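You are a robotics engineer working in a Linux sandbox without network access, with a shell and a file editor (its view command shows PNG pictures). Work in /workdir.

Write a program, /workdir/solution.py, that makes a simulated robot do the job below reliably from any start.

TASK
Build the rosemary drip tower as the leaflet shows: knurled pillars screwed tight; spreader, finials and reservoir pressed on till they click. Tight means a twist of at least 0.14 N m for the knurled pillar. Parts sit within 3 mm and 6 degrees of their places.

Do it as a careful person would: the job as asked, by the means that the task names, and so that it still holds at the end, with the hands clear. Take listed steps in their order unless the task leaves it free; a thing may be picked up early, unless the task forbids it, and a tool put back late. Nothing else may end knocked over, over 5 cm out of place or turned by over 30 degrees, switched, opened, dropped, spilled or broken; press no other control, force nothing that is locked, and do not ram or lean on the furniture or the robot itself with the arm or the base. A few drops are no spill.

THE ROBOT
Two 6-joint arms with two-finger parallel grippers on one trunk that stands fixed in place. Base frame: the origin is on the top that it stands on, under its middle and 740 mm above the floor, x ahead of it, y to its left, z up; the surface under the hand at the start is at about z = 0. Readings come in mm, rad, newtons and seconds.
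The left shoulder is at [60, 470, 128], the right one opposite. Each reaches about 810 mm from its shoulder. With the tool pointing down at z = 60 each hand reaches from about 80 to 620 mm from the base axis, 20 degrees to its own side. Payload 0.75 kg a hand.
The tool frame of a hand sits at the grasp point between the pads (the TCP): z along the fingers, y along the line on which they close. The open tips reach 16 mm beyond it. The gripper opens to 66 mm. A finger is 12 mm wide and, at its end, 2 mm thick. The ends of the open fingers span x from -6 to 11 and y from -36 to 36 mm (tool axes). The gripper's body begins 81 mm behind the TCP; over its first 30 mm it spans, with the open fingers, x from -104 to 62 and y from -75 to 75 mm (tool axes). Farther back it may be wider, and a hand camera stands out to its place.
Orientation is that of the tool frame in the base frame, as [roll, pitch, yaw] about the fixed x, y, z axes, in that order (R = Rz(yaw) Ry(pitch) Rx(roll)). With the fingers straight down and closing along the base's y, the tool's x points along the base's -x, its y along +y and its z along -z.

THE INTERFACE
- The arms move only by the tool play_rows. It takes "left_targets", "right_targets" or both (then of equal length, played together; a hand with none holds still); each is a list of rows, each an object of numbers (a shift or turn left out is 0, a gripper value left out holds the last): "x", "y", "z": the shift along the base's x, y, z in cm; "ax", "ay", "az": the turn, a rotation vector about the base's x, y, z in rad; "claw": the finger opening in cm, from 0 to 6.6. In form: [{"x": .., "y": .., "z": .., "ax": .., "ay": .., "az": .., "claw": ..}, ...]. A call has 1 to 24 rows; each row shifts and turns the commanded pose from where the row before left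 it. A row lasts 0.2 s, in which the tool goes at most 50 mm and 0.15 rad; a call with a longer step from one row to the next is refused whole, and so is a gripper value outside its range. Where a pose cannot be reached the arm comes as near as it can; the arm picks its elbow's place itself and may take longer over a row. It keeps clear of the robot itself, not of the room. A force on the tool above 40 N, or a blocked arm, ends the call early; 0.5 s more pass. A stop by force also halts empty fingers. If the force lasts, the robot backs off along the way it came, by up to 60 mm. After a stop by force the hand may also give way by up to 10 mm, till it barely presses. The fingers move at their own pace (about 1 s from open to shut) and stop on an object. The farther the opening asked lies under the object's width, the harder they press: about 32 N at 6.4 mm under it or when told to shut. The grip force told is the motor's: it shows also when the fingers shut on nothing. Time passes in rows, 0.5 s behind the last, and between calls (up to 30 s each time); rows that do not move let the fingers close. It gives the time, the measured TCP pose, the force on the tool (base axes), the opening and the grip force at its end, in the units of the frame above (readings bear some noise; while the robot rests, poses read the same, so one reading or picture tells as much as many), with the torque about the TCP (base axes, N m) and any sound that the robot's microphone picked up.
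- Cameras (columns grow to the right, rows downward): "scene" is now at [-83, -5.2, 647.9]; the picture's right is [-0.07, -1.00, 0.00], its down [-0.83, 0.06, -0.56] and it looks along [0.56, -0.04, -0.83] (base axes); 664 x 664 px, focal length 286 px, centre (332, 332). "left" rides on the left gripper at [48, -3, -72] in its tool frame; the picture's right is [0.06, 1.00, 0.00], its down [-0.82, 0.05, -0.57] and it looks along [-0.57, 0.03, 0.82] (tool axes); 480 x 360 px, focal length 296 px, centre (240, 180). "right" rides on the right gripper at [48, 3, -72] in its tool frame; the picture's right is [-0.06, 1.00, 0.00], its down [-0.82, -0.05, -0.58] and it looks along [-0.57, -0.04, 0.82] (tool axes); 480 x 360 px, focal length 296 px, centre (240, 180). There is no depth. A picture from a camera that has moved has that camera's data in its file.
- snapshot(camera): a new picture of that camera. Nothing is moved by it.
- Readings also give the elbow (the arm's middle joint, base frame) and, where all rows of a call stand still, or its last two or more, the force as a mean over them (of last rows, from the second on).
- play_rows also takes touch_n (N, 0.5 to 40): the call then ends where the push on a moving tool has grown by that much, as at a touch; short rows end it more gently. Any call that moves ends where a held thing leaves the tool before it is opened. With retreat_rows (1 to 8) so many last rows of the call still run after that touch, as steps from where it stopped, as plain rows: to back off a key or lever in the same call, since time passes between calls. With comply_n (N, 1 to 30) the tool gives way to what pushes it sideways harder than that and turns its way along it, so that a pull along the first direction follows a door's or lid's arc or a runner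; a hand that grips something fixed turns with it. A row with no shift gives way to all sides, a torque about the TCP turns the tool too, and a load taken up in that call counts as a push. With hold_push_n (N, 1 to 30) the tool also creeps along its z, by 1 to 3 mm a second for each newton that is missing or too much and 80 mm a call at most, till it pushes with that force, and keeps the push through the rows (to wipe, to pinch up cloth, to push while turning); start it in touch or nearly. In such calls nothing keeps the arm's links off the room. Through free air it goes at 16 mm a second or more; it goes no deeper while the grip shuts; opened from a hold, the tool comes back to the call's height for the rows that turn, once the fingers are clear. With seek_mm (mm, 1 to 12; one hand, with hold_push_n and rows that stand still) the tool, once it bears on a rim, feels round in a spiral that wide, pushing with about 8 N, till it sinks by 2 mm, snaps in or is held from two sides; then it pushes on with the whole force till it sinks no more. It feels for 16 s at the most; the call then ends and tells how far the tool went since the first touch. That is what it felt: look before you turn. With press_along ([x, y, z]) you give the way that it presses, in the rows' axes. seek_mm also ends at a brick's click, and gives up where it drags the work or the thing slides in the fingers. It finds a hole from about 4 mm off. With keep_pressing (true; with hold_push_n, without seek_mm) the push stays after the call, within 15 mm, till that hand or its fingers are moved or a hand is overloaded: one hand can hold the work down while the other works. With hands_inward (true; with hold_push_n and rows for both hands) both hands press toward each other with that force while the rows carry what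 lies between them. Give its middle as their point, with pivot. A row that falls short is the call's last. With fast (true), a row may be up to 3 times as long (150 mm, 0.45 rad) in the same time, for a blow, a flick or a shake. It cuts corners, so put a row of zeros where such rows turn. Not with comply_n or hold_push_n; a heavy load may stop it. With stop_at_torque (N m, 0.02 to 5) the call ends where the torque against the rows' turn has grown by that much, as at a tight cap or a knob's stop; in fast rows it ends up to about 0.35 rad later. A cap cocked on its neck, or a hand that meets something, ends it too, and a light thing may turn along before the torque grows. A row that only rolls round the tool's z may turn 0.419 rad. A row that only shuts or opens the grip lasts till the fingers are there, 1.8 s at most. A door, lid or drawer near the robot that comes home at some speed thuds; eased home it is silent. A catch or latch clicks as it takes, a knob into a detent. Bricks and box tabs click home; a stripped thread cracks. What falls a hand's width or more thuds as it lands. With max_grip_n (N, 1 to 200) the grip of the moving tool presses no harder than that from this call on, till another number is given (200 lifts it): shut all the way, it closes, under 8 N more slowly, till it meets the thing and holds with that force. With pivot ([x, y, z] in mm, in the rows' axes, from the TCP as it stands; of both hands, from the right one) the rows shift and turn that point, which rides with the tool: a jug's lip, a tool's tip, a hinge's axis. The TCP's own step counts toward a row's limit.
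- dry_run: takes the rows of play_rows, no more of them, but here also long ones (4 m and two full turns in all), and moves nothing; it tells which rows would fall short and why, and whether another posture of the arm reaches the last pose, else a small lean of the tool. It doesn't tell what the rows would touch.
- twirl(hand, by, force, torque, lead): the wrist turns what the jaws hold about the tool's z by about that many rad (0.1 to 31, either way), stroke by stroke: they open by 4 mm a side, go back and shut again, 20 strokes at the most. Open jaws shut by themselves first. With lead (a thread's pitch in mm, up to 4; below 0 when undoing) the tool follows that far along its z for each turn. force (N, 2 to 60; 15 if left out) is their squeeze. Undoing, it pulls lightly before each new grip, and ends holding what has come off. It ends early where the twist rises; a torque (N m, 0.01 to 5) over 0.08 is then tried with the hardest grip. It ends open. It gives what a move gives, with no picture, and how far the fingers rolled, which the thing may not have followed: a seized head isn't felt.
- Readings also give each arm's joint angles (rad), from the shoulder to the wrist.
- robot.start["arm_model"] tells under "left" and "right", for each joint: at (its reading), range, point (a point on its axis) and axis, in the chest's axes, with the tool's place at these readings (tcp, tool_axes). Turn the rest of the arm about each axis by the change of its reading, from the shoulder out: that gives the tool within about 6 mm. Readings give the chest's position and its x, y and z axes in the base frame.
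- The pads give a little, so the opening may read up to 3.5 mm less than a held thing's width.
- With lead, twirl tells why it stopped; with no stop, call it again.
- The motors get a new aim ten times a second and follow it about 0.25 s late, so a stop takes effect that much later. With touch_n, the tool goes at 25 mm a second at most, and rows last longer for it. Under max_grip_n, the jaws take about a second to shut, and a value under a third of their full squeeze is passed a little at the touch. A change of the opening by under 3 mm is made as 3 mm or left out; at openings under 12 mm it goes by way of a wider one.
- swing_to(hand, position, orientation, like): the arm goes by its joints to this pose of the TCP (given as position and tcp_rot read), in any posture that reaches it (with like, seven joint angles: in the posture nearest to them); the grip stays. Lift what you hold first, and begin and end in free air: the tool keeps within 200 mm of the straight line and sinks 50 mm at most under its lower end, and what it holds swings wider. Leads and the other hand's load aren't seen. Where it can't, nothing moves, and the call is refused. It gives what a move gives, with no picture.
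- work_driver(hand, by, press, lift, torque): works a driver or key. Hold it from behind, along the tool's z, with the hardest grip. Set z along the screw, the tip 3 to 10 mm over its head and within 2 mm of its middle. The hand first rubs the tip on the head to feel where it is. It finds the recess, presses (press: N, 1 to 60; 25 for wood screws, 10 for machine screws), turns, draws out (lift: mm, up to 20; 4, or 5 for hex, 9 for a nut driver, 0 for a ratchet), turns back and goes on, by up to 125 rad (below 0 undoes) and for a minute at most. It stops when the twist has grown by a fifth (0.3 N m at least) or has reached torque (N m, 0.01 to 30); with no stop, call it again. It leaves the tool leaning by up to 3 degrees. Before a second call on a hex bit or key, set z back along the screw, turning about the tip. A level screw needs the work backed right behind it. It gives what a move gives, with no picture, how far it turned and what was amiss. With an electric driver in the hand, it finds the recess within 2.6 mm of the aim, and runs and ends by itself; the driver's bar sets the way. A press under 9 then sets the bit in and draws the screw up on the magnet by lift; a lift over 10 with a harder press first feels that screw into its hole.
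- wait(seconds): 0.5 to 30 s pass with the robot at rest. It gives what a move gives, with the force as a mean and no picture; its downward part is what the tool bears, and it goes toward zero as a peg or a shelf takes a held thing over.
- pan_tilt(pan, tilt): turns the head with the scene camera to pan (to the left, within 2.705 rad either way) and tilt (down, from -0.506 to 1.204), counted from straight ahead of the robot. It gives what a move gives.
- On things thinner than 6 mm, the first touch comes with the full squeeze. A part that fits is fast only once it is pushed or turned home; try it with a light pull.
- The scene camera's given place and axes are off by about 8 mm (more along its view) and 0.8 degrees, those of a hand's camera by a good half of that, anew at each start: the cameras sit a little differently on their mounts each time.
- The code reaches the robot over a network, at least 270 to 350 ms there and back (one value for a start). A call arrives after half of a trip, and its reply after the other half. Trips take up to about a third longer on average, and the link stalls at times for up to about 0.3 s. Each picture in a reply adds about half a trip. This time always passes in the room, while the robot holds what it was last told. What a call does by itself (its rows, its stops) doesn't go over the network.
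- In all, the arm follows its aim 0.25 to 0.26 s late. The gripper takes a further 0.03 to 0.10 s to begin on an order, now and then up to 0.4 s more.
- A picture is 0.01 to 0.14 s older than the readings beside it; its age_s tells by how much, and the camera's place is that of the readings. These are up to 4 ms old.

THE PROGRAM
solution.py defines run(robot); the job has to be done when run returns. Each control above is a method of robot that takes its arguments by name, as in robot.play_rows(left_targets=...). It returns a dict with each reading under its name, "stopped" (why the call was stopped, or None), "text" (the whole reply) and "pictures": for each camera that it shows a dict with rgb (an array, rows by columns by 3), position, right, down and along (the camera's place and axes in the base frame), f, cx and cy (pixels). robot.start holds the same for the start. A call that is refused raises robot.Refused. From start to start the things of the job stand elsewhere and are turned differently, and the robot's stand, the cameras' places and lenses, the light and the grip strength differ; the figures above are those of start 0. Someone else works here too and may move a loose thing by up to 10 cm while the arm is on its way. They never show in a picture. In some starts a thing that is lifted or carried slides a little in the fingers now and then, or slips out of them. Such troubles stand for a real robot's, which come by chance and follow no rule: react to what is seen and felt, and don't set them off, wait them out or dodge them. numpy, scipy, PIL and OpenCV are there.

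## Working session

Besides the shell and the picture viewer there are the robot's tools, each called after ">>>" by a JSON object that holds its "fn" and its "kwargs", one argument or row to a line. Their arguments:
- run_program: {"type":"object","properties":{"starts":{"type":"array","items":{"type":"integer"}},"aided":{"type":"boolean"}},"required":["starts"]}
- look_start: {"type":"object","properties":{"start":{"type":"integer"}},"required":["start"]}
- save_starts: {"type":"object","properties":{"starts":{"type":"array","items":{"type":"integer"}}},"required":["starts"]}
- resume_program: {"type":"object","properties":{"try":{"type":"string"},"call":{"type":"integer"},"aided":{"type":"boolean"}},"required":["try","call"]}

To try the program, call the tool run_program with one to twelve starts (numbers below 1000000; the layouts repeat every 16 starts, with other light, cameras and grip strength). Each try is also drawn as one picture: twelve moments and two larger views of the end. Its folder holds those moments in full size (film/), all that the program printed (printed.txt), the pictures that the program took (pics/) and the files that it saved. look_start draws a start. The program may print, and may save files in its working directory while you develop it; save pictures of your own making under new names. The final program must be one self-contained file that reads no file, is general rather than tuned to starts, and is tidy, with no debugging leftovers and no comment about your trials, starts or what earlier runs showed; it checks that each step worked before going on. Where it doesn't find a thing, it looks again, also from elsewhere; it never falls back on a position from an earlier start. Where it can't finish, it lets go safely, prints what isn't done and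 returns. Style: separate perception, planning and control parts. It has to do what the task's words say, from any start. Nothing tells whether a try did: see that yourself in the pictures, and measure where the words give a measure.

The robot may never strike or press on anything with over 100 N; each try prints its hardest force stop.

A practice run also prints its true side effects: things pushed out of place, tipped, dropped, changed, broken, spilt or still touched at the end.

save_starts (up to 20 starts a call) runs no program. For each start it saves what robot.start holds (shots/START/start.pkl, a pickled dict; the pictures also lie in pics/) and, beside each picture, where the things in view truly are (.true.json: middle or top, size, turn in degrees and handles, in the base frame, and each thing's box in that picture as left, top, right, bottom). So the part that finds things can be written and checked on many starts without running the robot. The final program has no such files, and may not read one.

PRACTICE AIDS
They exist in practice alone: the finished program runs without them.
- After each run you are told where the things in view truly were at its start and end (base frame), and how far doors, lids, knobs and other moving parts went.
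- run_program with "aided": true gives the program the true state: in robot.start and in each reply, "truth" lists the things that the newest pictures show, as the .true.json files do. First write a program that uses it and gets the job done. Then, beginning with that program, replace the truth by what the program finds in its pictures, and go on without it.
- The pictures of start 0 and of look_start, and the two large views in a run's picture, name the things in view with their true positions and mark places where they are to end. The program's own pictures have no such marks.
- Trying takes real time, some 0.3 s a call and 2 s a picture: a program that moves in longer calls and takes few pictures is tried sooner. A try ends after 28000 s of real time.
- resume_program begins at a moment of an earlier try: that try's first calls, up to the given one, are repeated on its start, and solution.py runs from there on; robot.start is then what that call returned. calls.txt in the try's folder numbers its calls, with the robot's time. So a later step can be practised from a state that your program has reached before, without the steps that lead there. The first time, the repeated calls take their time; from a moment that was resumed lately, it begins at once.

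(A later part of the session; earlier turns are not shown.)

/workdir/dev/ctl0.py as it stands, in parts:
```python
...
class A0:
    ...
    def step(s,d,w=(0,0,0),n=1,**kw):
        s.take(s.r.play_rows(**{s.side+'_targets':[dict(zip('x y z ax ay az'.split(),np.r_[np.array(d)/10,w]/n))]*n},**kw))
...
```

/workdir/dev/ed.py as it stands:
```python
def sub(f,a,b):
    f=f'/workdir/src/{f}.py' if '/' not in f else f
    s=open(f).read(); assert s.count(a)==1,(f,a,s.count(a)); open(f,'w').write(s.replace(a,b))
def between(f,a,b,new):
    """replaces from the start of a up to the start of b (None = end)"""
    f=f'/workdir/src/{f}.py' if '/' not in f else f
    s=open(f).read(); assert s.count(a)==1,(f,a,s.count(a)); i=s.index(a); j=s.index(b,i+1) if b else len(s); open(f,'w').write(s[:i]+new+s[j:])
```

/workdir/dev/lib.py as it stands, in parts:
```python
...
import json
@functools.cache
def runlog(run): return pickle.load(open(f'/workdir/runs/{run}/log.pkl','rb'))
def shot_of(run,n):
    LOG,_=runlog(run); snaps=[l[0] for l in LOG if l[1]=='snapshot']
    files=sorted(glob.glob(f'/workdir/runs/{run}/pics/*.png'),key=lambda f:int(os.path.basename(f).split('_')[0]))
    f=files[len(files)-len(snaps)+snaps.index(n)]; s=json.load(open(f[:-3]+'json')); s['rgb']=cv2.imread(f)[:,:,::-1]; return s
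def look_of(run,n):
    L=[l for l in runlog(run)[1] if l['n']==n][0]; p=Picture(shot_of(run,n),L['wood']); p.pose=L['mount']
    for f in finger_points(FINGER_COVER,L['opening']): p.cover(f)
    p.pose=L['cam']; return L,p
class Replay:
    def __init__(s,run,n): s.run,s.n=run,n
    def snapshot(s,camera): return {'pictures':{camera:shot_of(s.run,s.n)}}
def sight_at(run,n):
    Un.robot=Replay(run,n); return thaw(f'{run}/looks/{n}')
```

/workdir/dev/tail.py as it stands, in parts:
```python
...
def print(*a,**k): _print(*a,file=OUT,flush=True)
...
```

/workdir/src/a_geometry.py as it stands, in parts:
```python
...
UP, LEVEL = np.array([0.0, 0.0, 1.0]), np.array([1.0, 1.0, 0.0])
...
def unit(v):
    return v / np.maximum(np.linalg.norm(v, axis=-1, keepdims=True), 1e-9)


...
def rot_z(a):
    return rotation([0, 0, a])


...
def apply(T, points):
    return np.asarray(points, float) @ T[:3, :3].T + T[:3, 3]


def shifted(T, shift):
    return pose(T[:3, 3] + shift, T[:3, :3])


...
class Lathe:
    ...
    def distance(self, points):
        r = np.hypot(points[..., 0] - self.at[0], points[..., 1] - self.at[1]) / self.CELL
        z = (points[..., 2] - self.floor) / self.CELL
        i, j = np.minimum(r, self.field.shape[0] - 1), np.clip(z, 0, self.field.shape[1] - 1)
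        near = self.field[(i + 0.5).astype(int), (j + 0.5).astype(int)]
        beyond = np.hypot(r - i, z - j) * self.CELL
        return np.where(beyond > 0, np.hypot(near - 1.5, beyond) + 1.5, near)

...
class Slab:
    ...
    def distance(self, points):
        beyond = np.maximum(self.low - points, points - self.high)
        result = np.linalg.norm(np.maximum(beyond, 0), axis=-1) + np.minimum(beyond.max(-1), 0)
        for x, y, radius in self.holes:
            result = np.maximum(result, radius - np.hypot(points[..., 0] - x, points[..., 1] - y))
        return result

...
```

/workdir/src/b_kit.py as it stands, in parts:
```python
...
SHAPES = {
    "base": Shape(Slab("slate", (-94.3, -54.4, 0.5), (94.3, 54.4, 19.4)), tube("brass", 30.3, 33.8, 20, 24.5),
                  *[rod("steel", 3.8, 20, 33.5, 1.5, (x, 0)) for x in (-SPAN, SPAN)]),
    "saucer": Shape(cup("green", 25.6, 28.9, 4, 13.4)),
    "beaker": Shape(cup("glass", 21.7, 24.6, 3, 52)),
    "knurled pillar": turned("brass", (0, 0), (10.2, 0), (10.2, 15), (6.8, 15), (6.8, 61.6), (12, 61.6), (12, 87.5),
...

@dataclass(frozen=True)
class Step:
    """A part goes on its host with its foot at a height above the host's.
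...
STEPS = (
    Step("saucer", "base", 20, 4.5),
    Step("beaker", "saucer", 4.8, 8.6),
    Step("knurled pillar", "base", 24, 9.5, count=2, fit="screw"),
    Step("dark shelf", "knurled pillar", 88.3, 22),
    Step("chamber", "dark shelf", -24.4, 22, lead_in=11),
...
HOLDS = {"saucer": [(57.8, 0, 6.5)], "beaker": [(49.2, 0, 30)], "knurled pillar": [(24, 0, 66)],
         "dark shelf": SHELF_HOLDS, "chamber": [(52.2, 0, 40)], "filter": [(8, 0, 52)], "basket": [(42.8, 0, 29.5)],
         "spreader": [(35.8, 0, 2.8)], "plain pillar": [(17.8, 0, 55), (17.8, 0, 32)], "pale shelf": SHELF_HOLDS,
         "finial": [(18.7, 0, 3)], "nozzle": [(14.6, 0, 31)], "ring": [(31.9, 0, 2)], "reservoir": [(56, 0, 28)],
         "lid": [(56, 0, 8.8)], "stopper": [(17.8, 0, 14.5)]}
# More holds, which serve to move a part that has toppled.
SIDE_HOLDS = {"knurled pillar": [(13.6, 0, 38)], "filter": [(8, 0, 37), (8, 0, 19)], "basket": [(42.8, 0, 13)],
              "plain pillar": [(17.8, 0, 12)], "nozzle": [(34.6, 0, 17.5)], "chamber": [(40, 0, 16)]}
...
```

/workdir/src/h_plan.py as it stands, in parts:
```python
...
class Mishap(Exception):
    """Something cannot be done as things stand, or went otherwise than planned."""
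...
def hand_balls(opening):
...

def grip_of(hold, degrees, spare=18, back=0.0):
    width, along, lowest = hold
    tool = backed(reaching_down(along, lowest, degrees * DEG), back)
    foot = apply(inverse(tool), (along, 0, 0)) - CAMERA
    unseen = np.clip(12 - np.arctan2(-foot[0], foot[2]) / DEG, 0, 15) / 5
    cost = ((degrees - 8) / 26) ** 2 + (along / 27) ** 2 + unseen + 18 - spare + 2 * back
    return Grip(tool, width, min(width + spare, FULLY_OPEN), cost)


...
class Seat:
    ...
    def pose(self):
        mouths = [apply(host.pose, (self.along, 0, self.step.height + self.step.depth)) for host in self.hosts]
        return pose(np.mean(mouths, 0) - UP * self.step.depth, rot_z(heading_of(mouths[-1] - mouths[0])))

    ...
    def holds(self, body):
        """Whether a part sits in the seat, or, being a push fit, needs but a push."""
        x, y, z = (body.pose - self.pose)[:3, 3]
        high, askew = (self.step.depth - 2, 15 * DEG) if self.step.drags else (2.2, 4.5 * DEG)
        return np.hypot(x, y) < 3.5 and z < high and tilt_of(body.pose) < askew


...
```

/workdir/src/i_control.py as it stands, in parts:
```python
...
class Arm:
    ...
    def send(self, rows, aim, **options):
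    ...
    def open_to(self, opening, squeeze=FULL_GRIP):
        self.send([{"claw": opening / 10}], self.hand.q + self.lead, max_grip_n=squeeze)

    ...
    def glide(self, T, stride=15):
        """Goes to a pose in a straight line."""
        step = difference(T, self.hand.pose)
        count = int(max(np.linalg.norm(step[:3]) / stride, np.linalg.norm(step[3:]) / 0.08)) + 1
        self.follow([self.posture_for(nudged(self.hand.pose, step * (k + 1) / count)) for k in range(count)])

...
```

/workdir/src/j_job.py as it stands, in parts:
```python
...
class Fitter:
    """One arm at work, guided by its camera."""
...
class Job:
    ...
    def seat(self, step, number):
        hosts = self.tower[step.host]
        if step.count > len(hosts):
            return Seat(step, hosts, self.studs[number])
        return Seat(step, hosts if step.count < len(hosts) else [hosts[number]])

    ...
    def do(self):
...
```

```bash
cd /workdir; cat > /tmp/e.py <<'E'
from ed import *
sub('b_kit','[(13.6, 0, 38)]','[(13.6, 0, 27)]')
between('h_plan','''@functools.cache
def grips(kind, toppled)''','''@dataclass
class Carry''','''@functools.cache
def grips(kind, toppled):
    """The ways to hold a part, the handiest first: upright, near its middle, with its foot in the camera's view."""
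    found = [grip_of(hold, degrees) for hold in HOLDS[kind] for degrees in SLANTS]
    if toppled:
        extra = [grip_of(hold, sign * degrees, *reserve) for hold in HOLDS[kind] + SIDE_HOLDS.get(kind, [])
                 for degrees in SIDE_SLANTS for sign in (1, -1) for reserve in ((16, 0), (11, 2))]
        found += [grip for grip in extra if pinches_only(kind, grip)]
    else:
        found += [grip_of(hold, degrees, 8, max(1.5 - hold[2], 0)) for hold in HOLDS[kind] for degrees in SLANTS]
    return sorted(found, key=lambda grip: grip.cost)


''')
sub('h_plan','''def grip_of(hold, degrees, spare=18, back=0.0):
''','''def grip_of(hold, degrees, spare=18, back=0.0):
    """Where room is short, the fingers can open with less to spare and stay back a little, at a cost."""
''')
sub('h_plan','''@functools.cache
def grips(kind, toppled)''','''def pinches_only(kind, grip):
    """Whether the shut hand touches the part nowhere but with its pads."""
    balls = hand_balls(round(grip.width))
    return (SHAPES[kind].distance(apply(grip.tool, balls[:, :3])) - balls[:, 3] * (balls[:, 3] > 10)).min() > -0.7


@functools.cache
def grips(kind, toppled)''')
sub('h_plan','''@dataclass
class Grip:''','''# The angles, in degrees, between the fingers and a part's axis that are tried; more for a part that has toppled.
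SLANTS, SIDE_SLANTS = (-75, -50, -30, -15, 0, 12, 24, 33, 41, 48, 55, 75), (45, 55, 65, 80, 100, 120)


@dataclass
class Grip:''')
sub('h_plan','or, being a push fit, needs but a push','or, if it drags, needs but a push')
E
cd dev; PYTHONPATH=. python3 /tmp/e.py; cd ..
python3 - <<'E'
exec(open('/workdir/dev/lib.py').read())
for k,H in SIDE_HOLDS.items():
    for h in HOLDS[k]+H: print(k,h,[d*s for d in SIDE_SLANTS for s in (1,-1) if not pinches_only(k,grip_of(h,d*s))])
E
(timeout 570 python3 dev/p2.py 3 100  > /tmp/o1 &  timeout 570 python3 dev/p2.py 4 240 "dark shelf" "pale shelf" > /tmp/o2; wait); cat /tmp/o1 /tmp/o2
```

```text
knurled pillar (24, 0, 66) []
knurled pillar (13.6, 0, 27) []
filter (8, 0, 52) []
filter (8, 0, 37) []
filter (8, 0, 19) [-120]
basket (42.8, 0, 29.5) []
basket (42.8, 0, 13) []
plain pillar (17.8, 0, 55) []
plain pillar (17.8, 0, 32) []
plain pillar (17.8, 0, 12) []
nozzle (14.6, 0, 31) [100, -100, 120, -120]
nozzle (34.6, 0, 17.5) []
chamber (52.2, 0, 40) []
chamber (40, 0, 16) [45, -45, -55, 65, 80]
026_start34/ck854 pale shelf [ 439. -128.] 0 0 [(3, 'leaflet'), (6, 'rails')] 2 0 []
027_start35/ck494 basket [75. 34.] 90 -84 [(5, 'pole'), (73, 'base')] 45 0 []
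026_start28/ck748 pale shelf [432. -41.] 0 0 [(6, 'rails'), (9, 'leaflet')] 6 0 []
027_start38/ck360 dark shelf [331. -25.] 0 0 [(-4, 'base'), (0, 'rails')] 3 0 []
dark shelf Xddd
plain pillar ddddddddddddd
nozzle ddsss
chamber dddd
basket Xdddddd
ring ddddd
lid ddddd
reservoir dddddddd
knurled pillar dddddddddss
spreader dd
pale shelf XXdddd
filter ddsss
finial dddddddddsss
saucer dddd
beaker ddd
stopper dddddd
027_start38/ck360 dark shelf [315.  19.] 0 0 [(-4, 'base'), (13, 'rails')] 3 0 []
027_start33/ck340 dark shelf [373. -42.] 0 0 [(-4, 'base'), (-2, 'rails')] 5 0 []
027_start33/ck728 pale shelf [493. -17.] 0 0 [(-5, 'rails'), (-1, 'leaflet')] 3 0 []
026_start30/ck351 dark shelf [226.  20.] 0 0 [(-5, 'basket'), (-4, 'base')] 2 0 []
027_start36/ck351 dark shelf [437.  47.] 0 0 [(5, 'leaflet'), (5, 'rails')] 4 0 []
027_start35/ck342 dark shelf [392. -78.] 0 0 [(6, 'rails'), (7, 'pale shelf')] 1 0 []
026_start32/ck361 dark shelf [235. -20.] 0 0 [(-4, 'base'), (15, 'knurled pillar')] 3 0 []
027_start37/ck747 pale shelf [359. -61.] 0 0 [(4, 'rails'), (31, 'leaflet')] 4 0 []
026_start34/ck854 pale shelf [ 510. -151.] 0 0 [(5, 'leaflet'), (28, 'rails')] 2 0 []
027_start36/ck763 pale shelf [505.  57.] 0 0 [(-5, 'rails'), (-1, 'leaflet')] 4 0 []
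dark shelf XXXXXXdddddd
pale shelf XXXXdddddddd
```

```bash
cd /workdir; sed -n 150,225p src/h_plan.py; grep -n "release_opening\|opening + 18" src/*.py
```

```text
def spins(kind):
    """The turns of a part that leave it looking the same."""
    return np.array([pose(R=rot_z(a * DEG)) for a in range(0, 360, 15 if SHAPES[kind].round else 180)])


# The angles, in degrees, between the fingers and a part's axis that are tried; more for a part that has toppled.
SLANTS, SIDE_SLANTS = (-75, -50, -30, -15, 0, 12, 24, 33, 41, 48, 55, 75), (45, 55, 65, 80, 100, 120)


@dataclass
class Grip:
    """The tool's pose in the frame of the part that it holds, and how wide the fingers open around it."""
    tool: np.ndarray
    width: float
    opening: float
    cost: float


def reaching_down(along, lowest, slant):
    """The tool's pose, in a part's frame, in which the fingertips reach down to the given height."""
    return pose((along, 0, lowest + 5 * (abs(np.sin(slant)) + abs(np.cos(slant)))), hand_axes(0, slant)) @ pose(-PINCH)


def grip_of(hold, degrees, spare=18, back=0.0):
    """Where room is short, the fingers can open with less to spare and stay back a little, at a cost."""
    width, along, lowest = hold
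    tool = backed(reaching_down(along, lowest, degrees * DEG), back)
    foot = apply(inverse(tool), (along, 0, 0)) - CAMERA
    unseen = np.clip(12 - np.arctan2(-foot[0], foot[2]) / DEG, 0, 15) / 5
    cost = ((degrees - 8) / 26) ** 2 + (along / 27) ** 2 + unseen + 18 - spare + 2 * back
    return Grip(tool, width, min(width + spare, FULLY_OPEN), cost)


def pinches_only(kind, grip):
    """Whether the shut hand touches the part nowhere but with its pads."""
    balls = hand_balls(round(grip.width))
    return (SHAPES[kind].distance(apply(grip.tool, balls[:, :3])) - balls[:, 3] * (balls[:, 3] > 10)).min() > -0.7


@functools.cache
def grips(kind, toppled):
    """The ways to hold a part, the handiest first: upright, near its middle, with its foot in the camera's view."""
    found = [grip_of(hold, degrees) for hold in HOLDS[kind] for degrees in SLANTS]
    if toppled:
        extra = [grip_of(hold, sign * degrees, *reserve) for hold in HOLDS[kind] + SIDE_HOLDS.get(kind, [])
                 for degrees in SIDE_SLANTS for sign in (1, -1) for reserve in ((16, 0), (11, 2))]
        found += [grip for grip in extra if pinches_only(kind, grip)]
    else:
        found += [grip_of(hold, degrees, 8, max(1.5 - hold[2], 0)) for hold in HOLDS[kind] for degrees in SLANTS]
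    return sorted(found, key=lambda grip: grip.cost)


@dataclass
class Carry:
    """A hand, its grip, and the tool's poses where it takes a part and where it sets it down."""
    hand: Hand
    grip: Grip
    pick: np.ndarray
    place: np.ndarray
    cost: float


PICK_LIFT, TOPPLED = 35.0, 30 * DEG


def plan_carry(world, body, start, seat, lift, shunned=()):
    """The best way to take a part from the start to the seat in one hand, or None. Shunned picks are left out."""
    best, limit = None, np.inf
    for grip, hand in itertools.product(grips(body.kind, tilt_of(start) > TOPPLED), world.hands.values()):
        if grip.cost >= limit:
            break
        room = Room(world, hand, grip.opening, but=[body])
        picks = start @ spins(body.kind) @ grip.tool
        picks = picks[[not any(side == hand.side and np.linalg.norm(difference(T, bad) * np.repeat([0.01, 1], 3)) < 0.3
src/h_plan.py:267:    room, spots = Room(world, hand, min(hand.opening + 18, FULLY_OPEN), but=[body]), free_spots(world, body)
src/i_control.py:81:    def release_opening(self):
src/i_control.py:82:        return min(self.hand.opening + 18, FULLY_OPEN)
src/i_control.py:90:        self.open_to(self.release_opening)
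src/j_job.py:179:        room = Room(self.world, self.hand, arm.release_opening, but=[body])
```

```bash
cd /workdir; cat > dev/x4.py <<'E'
# recovery test: lets go of every fourth part once, from higher up; also fakes a moved base once
def experiment(job):
    k0=int(os.path.basename(os.getcwd()).split('start')[1]); order=[(s.kind,n) for s in STEPS for n in range(s.count)]
    todo={o for i,o in enumerate(order) if (i+k0)%4==0}; _place=Fitter.place; rng=np.random.default_rng(k0)
    def place(s,seat):
        key=(seat.step.kind,len(job.tower.get(seat.step.kind,[])))
        if key in todo:
            todo.discard(key); a=s.arm; print('Trying DROP',key)
            v=unit((seat.pose-a.hand.pose)[:3,3]*LEVEL); a.glide(shifted(a.hand.pose,70*UP+v*rng.random()*20)); v=v*.8
            w=a.release_opening/10
            try: a.send([dict(x=v[0],y=v[1],z=.3,ax=rng.normal()*.04,ay=rng.normal()*.04,claw=w)]*3,a.hand.q)
            except Mishap: pass
            a.lead*=0; a.open_to(0); raise Mishap('left')
        return _place(s,seat)
    Fitter.place=place; _f=Job.fit; when=order[(k0*5)%11]
    def fit(s,step,number):
        if (step.kind,number)==when:
            b=s.tower['base'][0]; d=rot_z(rng.random()*6.3)@[30+60*rng.random(),0,0]; print('Trying BASE SHIFT',when,d)
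            b.local=shifted(b.local,d)@pose(R=rot_z(.2))
        return _f(s,step,number)
    Job.fit=fit; job.do()
E
KEEP=0 EXP=dev/x4.py ./mk
```

```text
(no output)
```

>>> {"fn": "run_program", "kwargs": {
  "starts": [46,47,48,49,50,51],
  "aided": true
}}

```text
start 46: the program ran to its end; ended at 2620 s after 1459 calls; force stops 0; side effects: none; picture: runs/030_start46/film.png
truly, at the start (base frame, mm): tower base middle [165.0, -73.0, 17.0], turned -90.0 degrees; drip saucer middle [170.0, -318.0, 7.0], turned -160.0 degrees; beaker middle [70.0, -251.0, 26.0], turned 95.0 degrees; plain pillar middle [376.0, 192.0, 58.0], turned -88.0 degrees; plain pillar middle [301.0, 189.0, 58.0], turned -88.0 degrees; dark shelf middle [329.0, 44.0, 16.0], turned -85.0 degrees; pale shelf middle [405.0, 51.0, 16.0], turned -85.0 degrees; herb chamber middle [343.0, -397.0, 31.0], turned 154.0 degrees; stem filter middle [277.0, -99.0, 35.0], turned 18.0 degrees; rosemary basket middle [228.0, 71.0, 19.0], turned 167.0 degrees; drip nozzle middle [408.0, -180.0, 46.0], turned -81.0 degrees; sealing ring middle [439.0, 311.0, 4.0], turned -90.0 degrees; reservoir lid middle [305.0, -251.0, 8.0], turned 121.0 degrees; vent stopper middle [417.0, -239.0, 41.0], turned -81.0 degrees; knurled pillar middle [370.0, 332.0, 63.0], turned -88.0 degrees; finial middle [138.0, 312.0, 11.0], turned 39.0 degrees
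truly, at the end (base frame, mm): tower base middle [165.0, -73.0, 17.0], turned -90.0 degrees; drip saucer middle [165.0, -72.0, 27.0], turned -145.0 degrees; beaker middle [165.0, -72.0, 51.0], turned 79.0 degrees; plain pillar middle [25.0, -359.0, 9.0], turned -89.0 degrees; plain pillar middle [18.0, -72.0, 9.0], turned -86.0 degrees; dark shelf middle [165.0, -73.0, 112.0], turned -90.0 degrees; pale shelf middle [408.0, 50.0, 16.0], turned -85.0 degrees; herb chamber middle [164.0, -72.0, 115.0], turned -124.0 degrees; rosemary basket middle [164.0, -71.0, 139.0], turned -107.0 degrees; drip nozzle middle [408.0, -180.0, 46.0], turned -81.0 degrees; sealing ring middle [439.0, 311.0, 4.0], turned -90.0 degrees; reservoir lid middle [305.0, -251.0, 8.0], turned 121.0 degrees; vent stopper middle [417.0, -239.0, 41.0], turned -81.0 degrees; knurled pillar middle [165.0, -141.0, 75.0], turned -111.0 degrees; finial middle [138.0, 312.0, 11.0], turned 39.0 degrees; knurled pillar middle [165.0, -5.0, 75.0], turned -143.0 degrees
cpu 394 calls 1459 Giving up: no plain pillar can be reached. Not fitted: plain pillar, pale shelf, finial, nozzle, ring, reservo

start 47: the program ran to its end; ended at 1752 s after 1091 calls; force stops 0; side effects: none; picture: runs/030_start47/film.png
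truly, at the start (base frame, mm): tower base middle [265.0, -4.0, 17.0], turned 92.0 degrees; drip saucer middle [305.0, -475.0, 7.0], turned -34.0 degrees; beaker middle [377.0, -232.0, 26.0], turned 171.0 degrees; plain pillar middle [420.0, 155.0, 58.0], turned -90.0 degrees; plain pillar middle [345.0, 155.0, 58.0], turned -90.0 degrees; dark shelf middle [381.0, 15.0, 16.0], turned -97.0 degrees; pale shelf middle [456.0, 6.0, 16.0], turned -97.0 degrees; herb chamber middle [160.0, -272.0, 31.0], turned 161.0 degrees; stem filter middle [278.0, -171.0, 35.0], turned -124.0 degrees; rosemary basket middle [515.0, 336.0, 19.0], turned 44.0 degrees; drip nozzle middle [465.0, -276.0, 46.0], turned -96.0 degrees; sealing ring middle [313.0, 295.0, 12.0], turned -113.0 degrees; reservoir lid middle [186.0, -167.0, 8.0], turned 131.0 degrees; vent stopper middle [459.0, -336.0, 41.0], turned -96.0 degrees; knurled pillar middle [420.0, 295.0, 63.0], turned -90.0 degrees; finial middle [114.0, 16.0, 11.0], turned -55.0 degrees
truly, at the end (base frame, mm): tower base middle [264.0, -4.0, 17.0], turned 92.0 degrees; drip saucer middle [264.0, -4.0, 27.0], turned 41.0 degrees; beaker middle [263.0, -4.0, 51.0], turned -127.0 degrees; plain pillar middle [420.0, 156.0, 58.0], turned -90.0 degrees; plain pillar middle [345.0, 156.0, 58.0], turned -90.0 degrees; dark shelf middle [381.0, 15.0, 16.0], turned -97.0 degrees; pale shelf middle [456.0, 6.0, 16.0], turned -97.0 degrees; herb chamber middle [160.0, -272.0, 31.0], turned 161.0 degrees; stem filter middle [278.0, -171.0, 35.0], turned -124.0 degrees; rosemary basket middle [515.0, 336.0, 19.0], turned 44.0 degrees; drip nozzle middle [465.0, -276.0, 46.0], turned -96.0 degrees; sealing ring middle [312.0, 295.0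, 12.0], turned -113.0 degrees; reservoir lid middle [186.0, -167.0, 8.0], turned 131.0 degrees; vent stopper middle [459.0, -336.0, 41.0], turned -96.0 degrees; knurled pillar middle [267.0, -72.0, 75.0], turned -149.0 degrees; finial middle [114.0, 16.0, 11.0], turned -55.0 degrees
cpu 88 calls 1091 Giving up: no dark shelf can be found. Not fitted: dark shelf, chamber, filter, basket, spreader, plain pillar

start 48: the program ran to its end; ended at 2778 s after 1594 calls; force stops 0; side effects: none; picture: runs/030_start48/film.png
truly, at the start (base frame, mm): tower base middle [237.0, -35.0, 17.0], turned 91.0 degrees; drip saucer middle [69.0, -165.0, 7.0], turned -32.0 degrees; beaker middle [308.0, -307.0, 26.0], turned -44.0 degrees; plain pillar middle [436.0, 146.0, 58.0], turned -92.0 degrees; plain pillar middle [361.0, 148.0, 58.0], turned -92.0 degrees; dark shelf middle [391.0, -1.0, 16.0], turned -97.0 degrees; pale shelf middle [466.0, -10.0, 16.0], turned -97.0 degrees; herb chamber middle [565.0, -304.0, 31.0], turned -163.0 degrees; stem filter middle [272.0, -185.0, 35.0], turned -138.0 degrees; rosemary basket middle [340.0, 311.0, 27.0], turned 73.0 degrees; drip nozzle middle [451.0, -316.0, 46.0], turned -90.0 degrees; sealing ring middle [255.0, 148.0, 10.0], turned 1.0 degrees; reservoir lid middle [217.0, -426.0, 8.0], turned -27.0 degrees; vent stopper middle [451.0, -376.0, 41.0], turned -90.0 degrees; knurled pillar middle [440.0, 286.0, 63.0], turned -92.0 degrees; finial middle [102.0, 93.0, 11.0], turned 145.0 degrees
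truly, at the end (base frame, mm): tower base middle [237.0, -35.0, 17.0], turned 92.0 degrees; drip saucer middle [237.0, -35.0, 27.0], turned -50.0 degrees; beaker middle [238.0, -34.0, 51.0], turned -15.0 degrees; plain pillar middle [235.0, 127.0, 9.0], turned 31.0 degrees; plain pillar middle [263.0, -67.0, 166.0], turned -107.0 degrees; dark shelf middle [237.0, -34.0, 112.0], turned -88.0 degrees; pale shelf middle [466.0, -11.0, 16.0], turned -97.0 degrees; herb chamber middle [238.0, -35.0, 115.0], turned -88.0 degrees; stem filter middle [237.0, -35.0, 132.0], turned -124.0 degrees; rosemary basket middle [238.0, -35.0, 139.0], turned 29.0 degrees; drip nozzle middle [451.0, -316.0, 46.0], turned -90.0 degrees; sealing ring middle [255.0, 151.0, 10.0], turned 8.0 degrees; reservoir lid middle [217.0, -426.0, 8.0], turned -27.0 degrees; vent stopper middle [451.0, -376.0, 41.0], turned -90.0 degrees; knurled pillar middle [238.0, -103.0, 75.0], turned -137.0 degrees; finial middle [95.0, 91.0, 11.0], turned 142.0 degrees
cpu 234 calls 1594 Giving up: the plain pillar does not sit right. Not fitted: plain pillar, pale shelf, finial, nozzle, ring, re

start 49: the program ran to its end; ended at 1923 s after 1207 calls; force stops 1, the hardest at 40 N; side effects: none; picture: runs/030_start49/film.png
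truly, at the start (base frame, mm): tower base middle [291.0, -17.0, 17.0], turned -93.0 degrees; drip saucer middle [172.0, -233.0, 7.0], turned -66.0 degrees; beaker middle [298.0, -223.0, 26.0], turned 76.0 degrees; plain pillar middle [471.0, 191.0, 58.0], turned -88.0 degrees; plain pillar middle [396.0, 188.0, 58.0], turned -88.0 degrees; dark shelf middle [404.0, -10.0, 16.0], turned -90.0 degrees; pale shelf middle [480.0, -10.0, 16.0], turned -90.0 degrees; herb chamber middle [381.0, -225.0, 31.0], turned -108.0 degrees; stem filter middle [200.0, -423.0, 35.0], turned -10.0 degrees; rosemary basket middle [81.0, 263.0, 19.0], turned -16.0 degrees; drip nozzle middle [466.0, -229.0, 46.0], turned -87.0 degrees; sealing ring middle [412.0, 150.0, 9.0], turned -178.0 degrees; reservoir lid middle [415.0, -429.0, 8.0], turned 26.0 degrees; vent stopper middle [469.0, -289.0, 41.0], turned -87.0 degrees; knurled pillar middle [465.0, 331.0, 63.0], turned -88.0 degrees; finial middle [123.0, -4.0, 11.0], turned 76.0 degrees
truly, at the end (base frame, mm): tower base middle [199.0, 43.0, 17.0], turned -144.0 degrees; drip saucer middle [199.0, 43.0, 27.0], turned -117.0 degrees; beaker middle [198.0, 42.0, 51.0], turned 40.0 degrees; plain pillar middle [144.0, 4.0, 166.0], turned -133.0 degrees; plain pillar middle [255.0, 83.0, 166.0], turned -103.0 degrees; dark shelf middle [200.0, 43.0, 112.0], turned -144.0 degrees; pale shelf middle [199.0, 42.0, 202.0], turned -144.0 degrees; herb chamber middle [200.0, 43.0, 115.0], turned -123.0 degrees; rosemary basket middle [201.0, 44.0, 139.0], turned 2.0 degrees; drip nozzle middle [466.0, -229.0, 46.0], turned -87.0 degrees; reservoir lid middle [415.0, -429.0, 8.0], turned 26.0 degrees; vent stopper middle [469.0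, -289.0, 41.0], turned -87.0 degrees; knurled pillar middle [144.0, 3.0, 75.0], turned 158.0 degrees; finial middle [84.0, 40.0, 11.0], turned 90.0 degrees; finial middle [144.0, 4.0, 217.0], turned 46.0 degrees; spreader disc middle [200.0, 43.0, 163.0], turned -151.0 degrees
cpu 130 calls 1207 Giving up: no finial can be reached. Not fitted: finial, nozzle, ring, reservoir, lid, stopper.

start 50: the program ran to its end; ended at 2076 s after 1371 calls; force stops 5, the hardest at 49 N; side effects: none; picture: runs/030_start50/film.png
truly, at the start (base frame, mm): tower base middle [216.0, -88.0, 17.0], turned -90.0 degrees; drip saucer middle [88.0, -157.0, 7.0], turned -86.0 degrees; beaker middle [324.0, -410.0, 26.0], turned 54.0 degrees; plain pillar middle [370.0, 55.0, 58.0], turned -90.0 degrees; plain pillar middle [295.0, 55.0, 58.0], turned -90.0 degrees; dark shelf middle [338.0, -139.0, 16.0], turned -88.0 degrees; pale shelf middle [414.0, -135.0, 16.0], turned -88.0 degrees; herb chamber middle [519.0, -393.0, 31.0], turned 133.0 degrees; stem filter middle [278.0, -550.0, 35.0], turned 143.0 degrees; rosemary basket middle [478.0, 173.0, 19.0], turned 142.0 degrees; drip nozzle middle [405.0, -365.0, 46.0], turned -90.0 degrees; sealing ring middle [152.0, 226.0, 4.0], turned -169.0 degrees; reservoir lid middle [118.0, -313.0, 8.0], turned -90.0 degrees; vent stopper middle [405.0, -425.0, 41.0], turned -90.0 degrees; knurled pillar middle [370.0, 195.0, 63.0], turned -90.0 degrees; finial middle [80.0, 140.0, 11.0], turned -141.0 degrees
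truly, at the end (base frame, mm): tower base middle [227.0, -131.0, 17.0], turned -86.0 degrees; drip saucer middle [226.0, -131.0, 27.0], turned -110.0 degrees; beaker middle [226.0, -132.0, 51.0], turned 118.0 degrees; plain pillar middle [370.0, 55.0, 58.0], turned -90.0 degrees; plain pillar middle [295.0, 55.0, 58.0], turned -90.0 degrees; dark shelf middle [228.0, -131.0, 112.0], turned 94.0 degrees; pale shelf middle [414.0, -135.0, 16.0], turned -88.0 degrees; herb chamber middle [230.0, -133.0, 115.0], turned 138.0 degrees; stem filter middle [229.0, -133.0, 132.0], turned -145.0 degrees; rosemary basket middle [230.0, -132.0, 139.0], turned 117.0 degrees; drip nozzle middle [405.0, -365.0, 46.0], turned -90.0 degrees; sealing ring middle [152.0, 226.0, 4.0], turned -169.0 degrees; reservoir lid middle [118.0, -313.0, 8.0], turned -90.0 degrees; vent stopper middle [405.0, -425.0, 41.0], turned -90.0 degrees; knurled pillar middle [232.0, -198.0, 75.0], turned -130.0 degrees; finial middle [80.0, 140.0, 11.0], turned -141.0 degrees
cpu 83 calls 1371 Giving up: no spreader can be found. Not fitted: spreader, plain pillar, pale shelf, finial, nozzle, ring, res

start 51: the program ran to its end; ended at 1862 s after 1000 calls; force stops 0; side effects: none; picture: runs/030_start51/film.png
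truly, at the start (base frame, mm): tower base middle [224.0, -36.0, 17.0], turned -89.0 degrees; drip saucer middle [127.0, -221.0, 7.0], turned 85.0 degrees; beaker middle [246.0, -512.0, 26.0], turned -5.0 degrees; plain pillar middle [370.0, 105.0, 58.0], turned -90.0 degrees; plain pillar middle [295.0, 105.0, 58.0], turned -90.0 degrees; dark shelf middle [350.0, -78.0, 16.0], turned -86.0 degrees; pale shelf middle [426.0, -72.0, 16.0], turned -86.0 degrees; herb chamber middle [225.0, -227.0, 31.0], turned 80.0 degrees; stem filter middle [41.0, -178.0, 35.0], turned -50.0 degrees; rosemary basket middle [68.0, 163.0, 19.0], turned -176.0 degrees; drip nozzle middle [336.0, -307.0, 46.0], turned -77.0 degrees; sealing ring middle [345.0, 312.0, 4.0], turned -65.0 degrees; reservoir lid middle [468.0, -356.0, 8.0], turned -50.0 degrees; vent stopper middle [350.0, -365.0, 41.0], turned -77.0 degrees; knurled pillar middle [370.0, 245.0, 63.0], turned -90.0 degrees; finial middle [216.0, 161.0, 19.0], turned 179.0 degrees
truly, at the end (base frame, mm): tower base middle [224.0, -36.0, 17.0], turned -89.0 degrees; drip saucer middle [224.0, -35.0, 27.0], turned 114.0 degrees; beaker middle [225.0, -35.0, 51.0], turned 74.0 degrees; plain pillar middle [225.0, -104.0, 166.0], turned -120.0 degrees; plain pillar middle [321.0, 25.0, 9.0], turned 12.0 degrees; dark shelf middle [224.0, -36.0, 112.0], turned -89.0 degrees; pale shelf middle [426.0, -73.0, 16.0], turned -85.0 degrees; herb chamber middle [224.0, -37.0, 115.0], turned 140.0 degrees; stem filter middle [225.0, -37.0, 132.0], turned -63.0 degrees; rosemary basket middle [225.0, -36.0, 139.0], turned -157.0 degrees; drip nozzle middle [336.0, -307.0, 46.0], turned -77.0 degrees; sealing ring middle [345.0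, 312.0, 4.0], turned -65.0 degrees; reservoir lid middle [468.0, -356.0, 8.0], turned -50.0 degrees; vent stopper middle [350.0, -365.0, 41.0], turned -77.0 degrees; knurled pillar middle [225.0, -104.0, 75.0], turned -148.0 degrees; finial middle [216.0, 161.0, 19.0], turned 179.0 degrees
cpu 465 calls 1000 Giving up: no plain pillar can be reached. Not fitted: plain pillar, pale shelf, finial, nozzle, ring, reservo
```

```bash
cd /workdir; for s in 46 47 48; do echo "#### $s"; grep -v "^    look\|lower\|^    tap\|aside\|stroke\|   press\|width\|place cost\|lean\|^== \|seated" runs/030_start$s/out.txt | cut -c1-150 | uniq | head -75; done
```

```text
#### 46
A view is left out: there is no room for the camera.
saucer right 0 cost 10.8 True
beaker right 0 cost 0.1 True
knurled pillar left 24 cost 1.7 True
Trying DROP ('knurled pillar', 0)
   ! 151 [('heard', 'thud')]
Trying again: left.
   inspect knurled pillar [365.1 315.3  63.4] [365.2 315.3  63. ] 0 0.69 [365.1 315.3  63.4] 0 0.69
knurled pillar left 24 cost 1.7 True
   ! 248 [('stopped', 'stopped in row 19 (right hand): the torque grew by the amount asked; the commanded pose is now the measured one')]
   ! 258 [('stopped', 'stopped in row 3 (right hand): the torque grew by the amount asked; the commanded pose is now the measured one')]
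knurled pillar left 0 cost 0.1 True
   ! 336 [('stopped', 'stopped in row 22 (left hand): the torque grew by the amount asked; the commanded pose is now the measured one')]
   ! 348 [('stopped', 'stopped in row 4 (left hand): the torque grew by the amount asked; the commanded pose is now the measured one')]
dark shelf left 12 cost 6.1 True
chamber right 12 cost 2.4 True
filter right 12 cost 3.0 True
Trying DROP ('filter', 0)
   ! 455 [('heard', 'thud')]
Trying again: left.
   inspect filter [449.9  77.3  27.1] [512.7 107.2  10.7] 97 0.40
   inspect filter [ 314.7 -129.9    8.7] [ 313.8 -131.3    9.6] 102 0.57 [ 313.5 -131.6   10.5] 102 0.56
filter right 22 cost 22.3 False
Trying again: the filter had to be moved first.
   inspect filter [ 140.3 -239.5    8.5] [ 142.1 -235.8   10.4] 101 0.56 [ 116.  -220.    54.3] 0 0.00
filter right 80 cost 38.3 True
Trying again: the filter is not where it should be.
   inspect filter [ 142.4 -235.6   10.2] [ 142.  -235.8   10.7] 101 0.56 [ 141.8 -236.1   11.3] 101 0.56
filter right 55 cost 12.6 False
Trying again: the filter had to be moved first.
   inspect filter [300.7 -79.9  34.7] [301.2 -78.6  36.1] 0 0.64 [301.1 -78.8  36.8] 0 0.63
filter right 12 cost 2.9 True
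basket left 24 cost 5.9 True
  press with right 0
spreader left 12 cost 11.2 True
  press with right 0
   ! 784 [('heard', 'snap')]
plain pillar left 24 cost 2.2 True
Trying BASE SHIFT ('plain pillar', 1) [-52.1 -56.1   0. ]
A view is left out: there is no room for the camera.
plain pillar left 12 cost 0.5 True
Trying DROP ('plain pillar', 1)
   ! 847 [('heard', 'thud')]
Trying again: left.
   inspect plain pillar [ 493.3 -136.    24.5] [ 518.1 -101.6   34.6] 118 0.43 [ 491.9 -140.2   31. ] 91 0.42
A view is left out: there is no room for the camera.
   inspect plain pillar [538.6  45.7  39.5]
   inspect plain pillar [ 167.1 -142.1  166.7] [ 167.3 -142.2  166.7] 0 0.58 [ 136.  -148.   166.3] 0 0.00
plain pillar right 12 cost 0.1 True
   ! 955 [('heard', 'thud')]
A view is left out: there is no room for the camera.
  reconsider 0.00 [0. 0. 0.] 0 0.00 [-0.  0.  0.] 0 0.00 [-0.  0.  0.] 0 0.00 [-0.  0. 10.] 0
Trying again: the plain pillar does not sit right.
A view is left out: there is no room for the camera.
   inspect plain pillar [102.6 -63.3 166.2] [108.  -72.  166.3] 0 0.00 [ 68.  -56.  166.3] 0 0.00
A view is left out: there is no room for the camera.
   inspect plain pillar [502.8  -5.4  22.8] [488. -44.  58.] 0 0.00 [496. -44.  52.] 0 0.00
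   inspect plain pillar [493.3 -10.7  29.9] [488. -40.  58.] 0 0.00 [496. -40.  52.] 0 0.00
   inspect plain pillar [262.7 101.  137.5] [284.  132.  166.3] 0 0.00 [232.  108.  166.3] 0 0.00
   inspect plain pillar [500.    6.6  28.9] [480.  12.  58.] 0 0.00 [484. -24.  58.] 0 0.00
   inspect plain pillar [469.7 654.9  33.4] [482.5 661.7  12.5] 89 0.31 [482.9 661.6  11.4] 90 0.31
   inspect plain pillar [479.4 666.9  23.9] [483. 661.  11.] 90 0.30 [476. 640.  58.] 0 0.00
The plain pillar is nowhere to be seen.
Trying again: no plain pillar can be found.
A view is left out: there is no room for the camera.
   inspect plain pillar [501.3  -3.6  24.6] [488. -44.  58.] 0 0.00 [532. -36.  58.] 0 0.00
   inspect plain pillar [498.1  -6.2  26.7] [488. -40.  58.] 0 0.00 [496. -40.  52.] 0 0.00
   inspect plain pillar [498.7   3.2  31. ] [484. -36.  58.] 0 0.00 [480.   0.  58.] 0 0.00
   inspect plain pillar [500.2   5.7  27.4] [484. -28.  58.] 0 0.00 [480.  12.  58.] 0 0.00
   inspect plain pillar [469.4 655.1  32.8] [483.4 679.4  10.5] 92 0.32 [476. 636.  58.] 0 0.00
   inspect plain pillar [479.8 666.3  24.4] [482.8 661.   11. ] 89 0.30 [476. 640.  58.] 0 0.00
The plain pillar is nowhere to be seen.
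Trying again: no plain pillar can be found.
A view is left out: there is no room for the camera.
   inspect plain pillar [385.7  36.8   8.4] [387.5  15.2   7.9] 91 0.48 [368.2  31.5  24.3] 89 0.29
#### 47
   inspect stopper [ 453.7 -339.8   39.9] [ 453.6 -341.1   38.9] 0 0.81 [ 452.  -340.2   40.8] 0 0.67
saucer right 0 cost 10.3 True
beaker right 12 cost 0.0 True
Trying DROP ('beaker', 0)
   ! 120 [('heard', 'thud')]
Trying again: left.
   inspect beaker [ 378.8 -233.1   25.1] [ 378.6 -233.2   25.4] 0 0.83 [ 378.7 -233.1   25.4] 0 0.83
beaker right 12 cost 0.1 True
knurled pillar left 12 cost 0.2 True
   ! 256 [('stopped', 'stopped in row 22 (right hand): the torque grew by the amount asked; the commanded pose is now the measured one')]
   ! 267 [('stopped', 'stopped in row 4 (right hand): the torque grew by the amount asked; the commanded pose is now the measured one')]
knurled pillar left 0 cost 0.1 True
   ! 354 [('stopped', 'stopped in row 22 (left hand): the torque grew by the amount asked; the commanded pose is now the measured one')]
   ! 363 [('stopped', 'stopped in row 3 (left hand): the torque grew by the amount asked; the commanded pose is now the measured one')]
Trying BASE SHIFT ('dark shelf', 0) [69.9 53.5  0. ]
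Trying again: no dark shelf can be reached.
   inspect dark shelf [376.2  12.5  15.8]
The dark shelf is nowhere to be seen.
Trying again: no dark shelf can be found.
The dark shelf is nowhere to be seen.
Trying again: no dark shelf can be found.
The dark shelf is nowhere to be seen.
Trying again: no dark shelf can be found.
The dark shelf is nowhere to be seen.
Trying again: no dark shelf can be found.
The dark shelf is nowhere to be seen.
Trying again: no dark shelf can be found.
The dark shelf is nowhere to be seen.
Trying again: no dark shelf can be found.
The dark shelf is nowhere to be seen.
Trying again: no dark shelf can be found.
Giving up: no dark shelf can be found. Not fitted: dark shelf, chamber, filter, basket, spreader, plain pillar, pale shelf, finial, nozzle, ring, rese
END base[0 0] sauc[0 0] beak[-1  0]
Giving up: no dark shelf can be found. Not fitted: dark shelf, chamber, filter, basket, spreader, plain pillar, pale shelf, finial, nozzle, ring, rese
#### 48
   inspect ring [254.3 147.4   9.2] [254.  146.2   8.1] 22 0.83 [254.  146.2   8.1] 22 0.83
saucer right 12 cost 10.2 True
Trying DROP ('saucer', 0)
   ! 84 [('heard', 'thud')]
Trying again: left.
   inspect saucer [  72.9 -165.2    6.2] [  72.9 -165.2    6.5] 0 0.64 [  72.9 -166.6    8.9] 0 0.60
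saucer right 0 cost 10.3 True
beaker right 12 cost 0.0 True
knurled pillar left 24 cost 1.6 True
   ! 255 [('stopped', 'stopped in row 21 (right hand): the torque grew by the amount asked; the commanded pose is now the measured one')]
   ! 266 [('stopped', 'stopped in row 3 (right hand): the torque grew by the amount asked; the commanded pose is now the measured one')]
knurled pillar left 0 cost 0.1 True
   ! 357 [('stopped', 'stopped in row 24 (right hand): the torque grew by the amount asked; the commanded pose is now the measured one')]
   ! 368 [('stopped', 'stopped in row 3 (right hand): the torque grew by the amount asked; the commanded pose is now the measured one')]
dark shelf right 12 cost 6.2 True
Trying DROP ('dark shelf', 0)
   ! 389 [('heard', 'thud')]
Trying again: left.
   inspect dark shelf [378.5  -7.   15.7] [378.5  -6.7  15.4] 0 0.71 [378.5  -6.7  15.4] 0 0.71
dark shelf left 12 cost 2.8 True
chamber right 12 cost 2.4 True
filter right 12 cost 2.9 True
basket left 12 cost 4.7 True
  press with right 0
spreader left 12 cost 11.3 True
Trying DROP ('spreader', 0)
   ! 671 [('heard', 'thud')]
Trying again: left.
   inspect spreader [159.1 292.5   4. ] [159.4 292.5   3.9] 0 0.70 [159.1 292.8   4.8] 0 0.70
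spreader left 12 cost 11.4 True
  press with right 0
   ! 747 [('heard', 'snap')]
Trying BASE SHIFT ('plain pillar', 0) [ 8.8 35.2  0. ]
plain pillar left 24 cost 0.5 True
plain pillar left 12 cost 0.0 True
   ! 828 [('heard', 'thud')]
  reconsider 0.00 [0. 0. 0.] 0 0.00 [-0.3  0.8  0. ] 0 0.00 [-0.3  0.8  0. ] 0 0.00 [-0.3  0.8 10. ] 0
Trying again: the plain pillar does not sit right.
   inspect plain pillar [230.8  63.2 166.1] [232.   48.  166.3] 0 0.00
   inspect plain pillar [116.5 105.    8.5] [112. 132.  58.] 0 0.00 [116. 108.  58.] 0 0.00
   inspect plain pillar [114.4 105.3  15.2] [121.3  85.7   4.8] 92 0.55 [112. 132.  58.] 0 0.00
plain pillar left 80 cost 27.2 True
   ! 900 [('heard', 'thud')]
  reconsider 0.00 [0. 0. 0.] 0 0.00 [-0.4  0.1 -0. ] 0 0.00 [-0.4  0.1 -0. ] 0 0.00 [-0.4  0.1 10. ] 0
Trying again: the plain pillar does not sit right.
   inspect plain pillar [231.8  63.  166.1] [272.   56.  166.4] 0 0.00
   inspect plain pillar [115.3  97.1   9.6] [115.3  96.9   8. ] 90 0.69 [115.3  96.7   7.9] 90 0.69
plain pillar left 100 cost 32.0 True
   ! 965 [('heard', 'thud')]
  reconsider 0.00 [0. 0. 0.] 0 0.00 [-0.1  0.5 -0. ] 0 0.00 [-0.1  0.5 -0. ] 0 0.00 [-0.1  0.5 10. ] 0
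Trying again: the plain pillar does not sit right.
   inspect plain pillar [232.2  62.3 166.1]
A view is left out: there is no room for the camera.
   inspect plain pillar [64.2 -0.1 38.4]
   inspect plain pillar [551.6 -30.2  26.8]
A view is left out: there is no room for the camera.
   inspect plain pillar [ 580.7 -119.1   30.5] [ 544. -144.   58.] 0 0.00 [ 568. -160.   58.] 0 0.00
A view is left out: there is no room for the camera.
   inspect plain pillar [ 586.2 -151.2   35.4] [ 588. -164.   58.] 0 0.00 [ 596. -164.   52.] 0 0.00
   inspect plain pillar [553.8 589.3  39.2] [528. 588.  58.] 0 0.00 [528. 620.  58.] 0 0.00
   inspect plain pillar [ 565.5 -119.1   39.9] [576. -84.  58.] 0 0.00 [ 540. -128.   58.] 0 0.00
A view is left out: there is no room for the camera.
   inspect plain pillar [575.4 238.1 133.5] [599.  221.3 137.5] 104 0.39 [598.5 226.2 143.3] 107 0.38
The plain pillar is nowhere to be seen.
Trying again: no plain pillar can be found.
   inspect plain pillar [569.4 -93.2  19.5] [ 548. -128.   52.] 0 0.00 [536. -64.  52.] 0 0.00
   inspect plain pillar [538.8 -38.6  36.2]
   inspect plain pillar [550.3 -33.8  26.1]
   inspect plain pillar [568.5 584.5  26.1] [540. 616.  58.] 0 0.00 [552. 576.  58.] 0 0.00
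   inspect plain pillar [560.8 584.2  43.9] [544. 616.  58.] 0 0.00 [548. 576.  58.] 0 0.00
   inspect plain pillar [ 565.4 -119.2   39.9] [576. -84.  58.] 0 0.00 [ 548. -156.   58.] 0 0.00
The plain pillar is nowhere to be seen.
Trying again: no plain pillar can be found.
A view is left out: there is no room for the camera.
   inspect plain pillar [59.5 -4.7 37.1]
```

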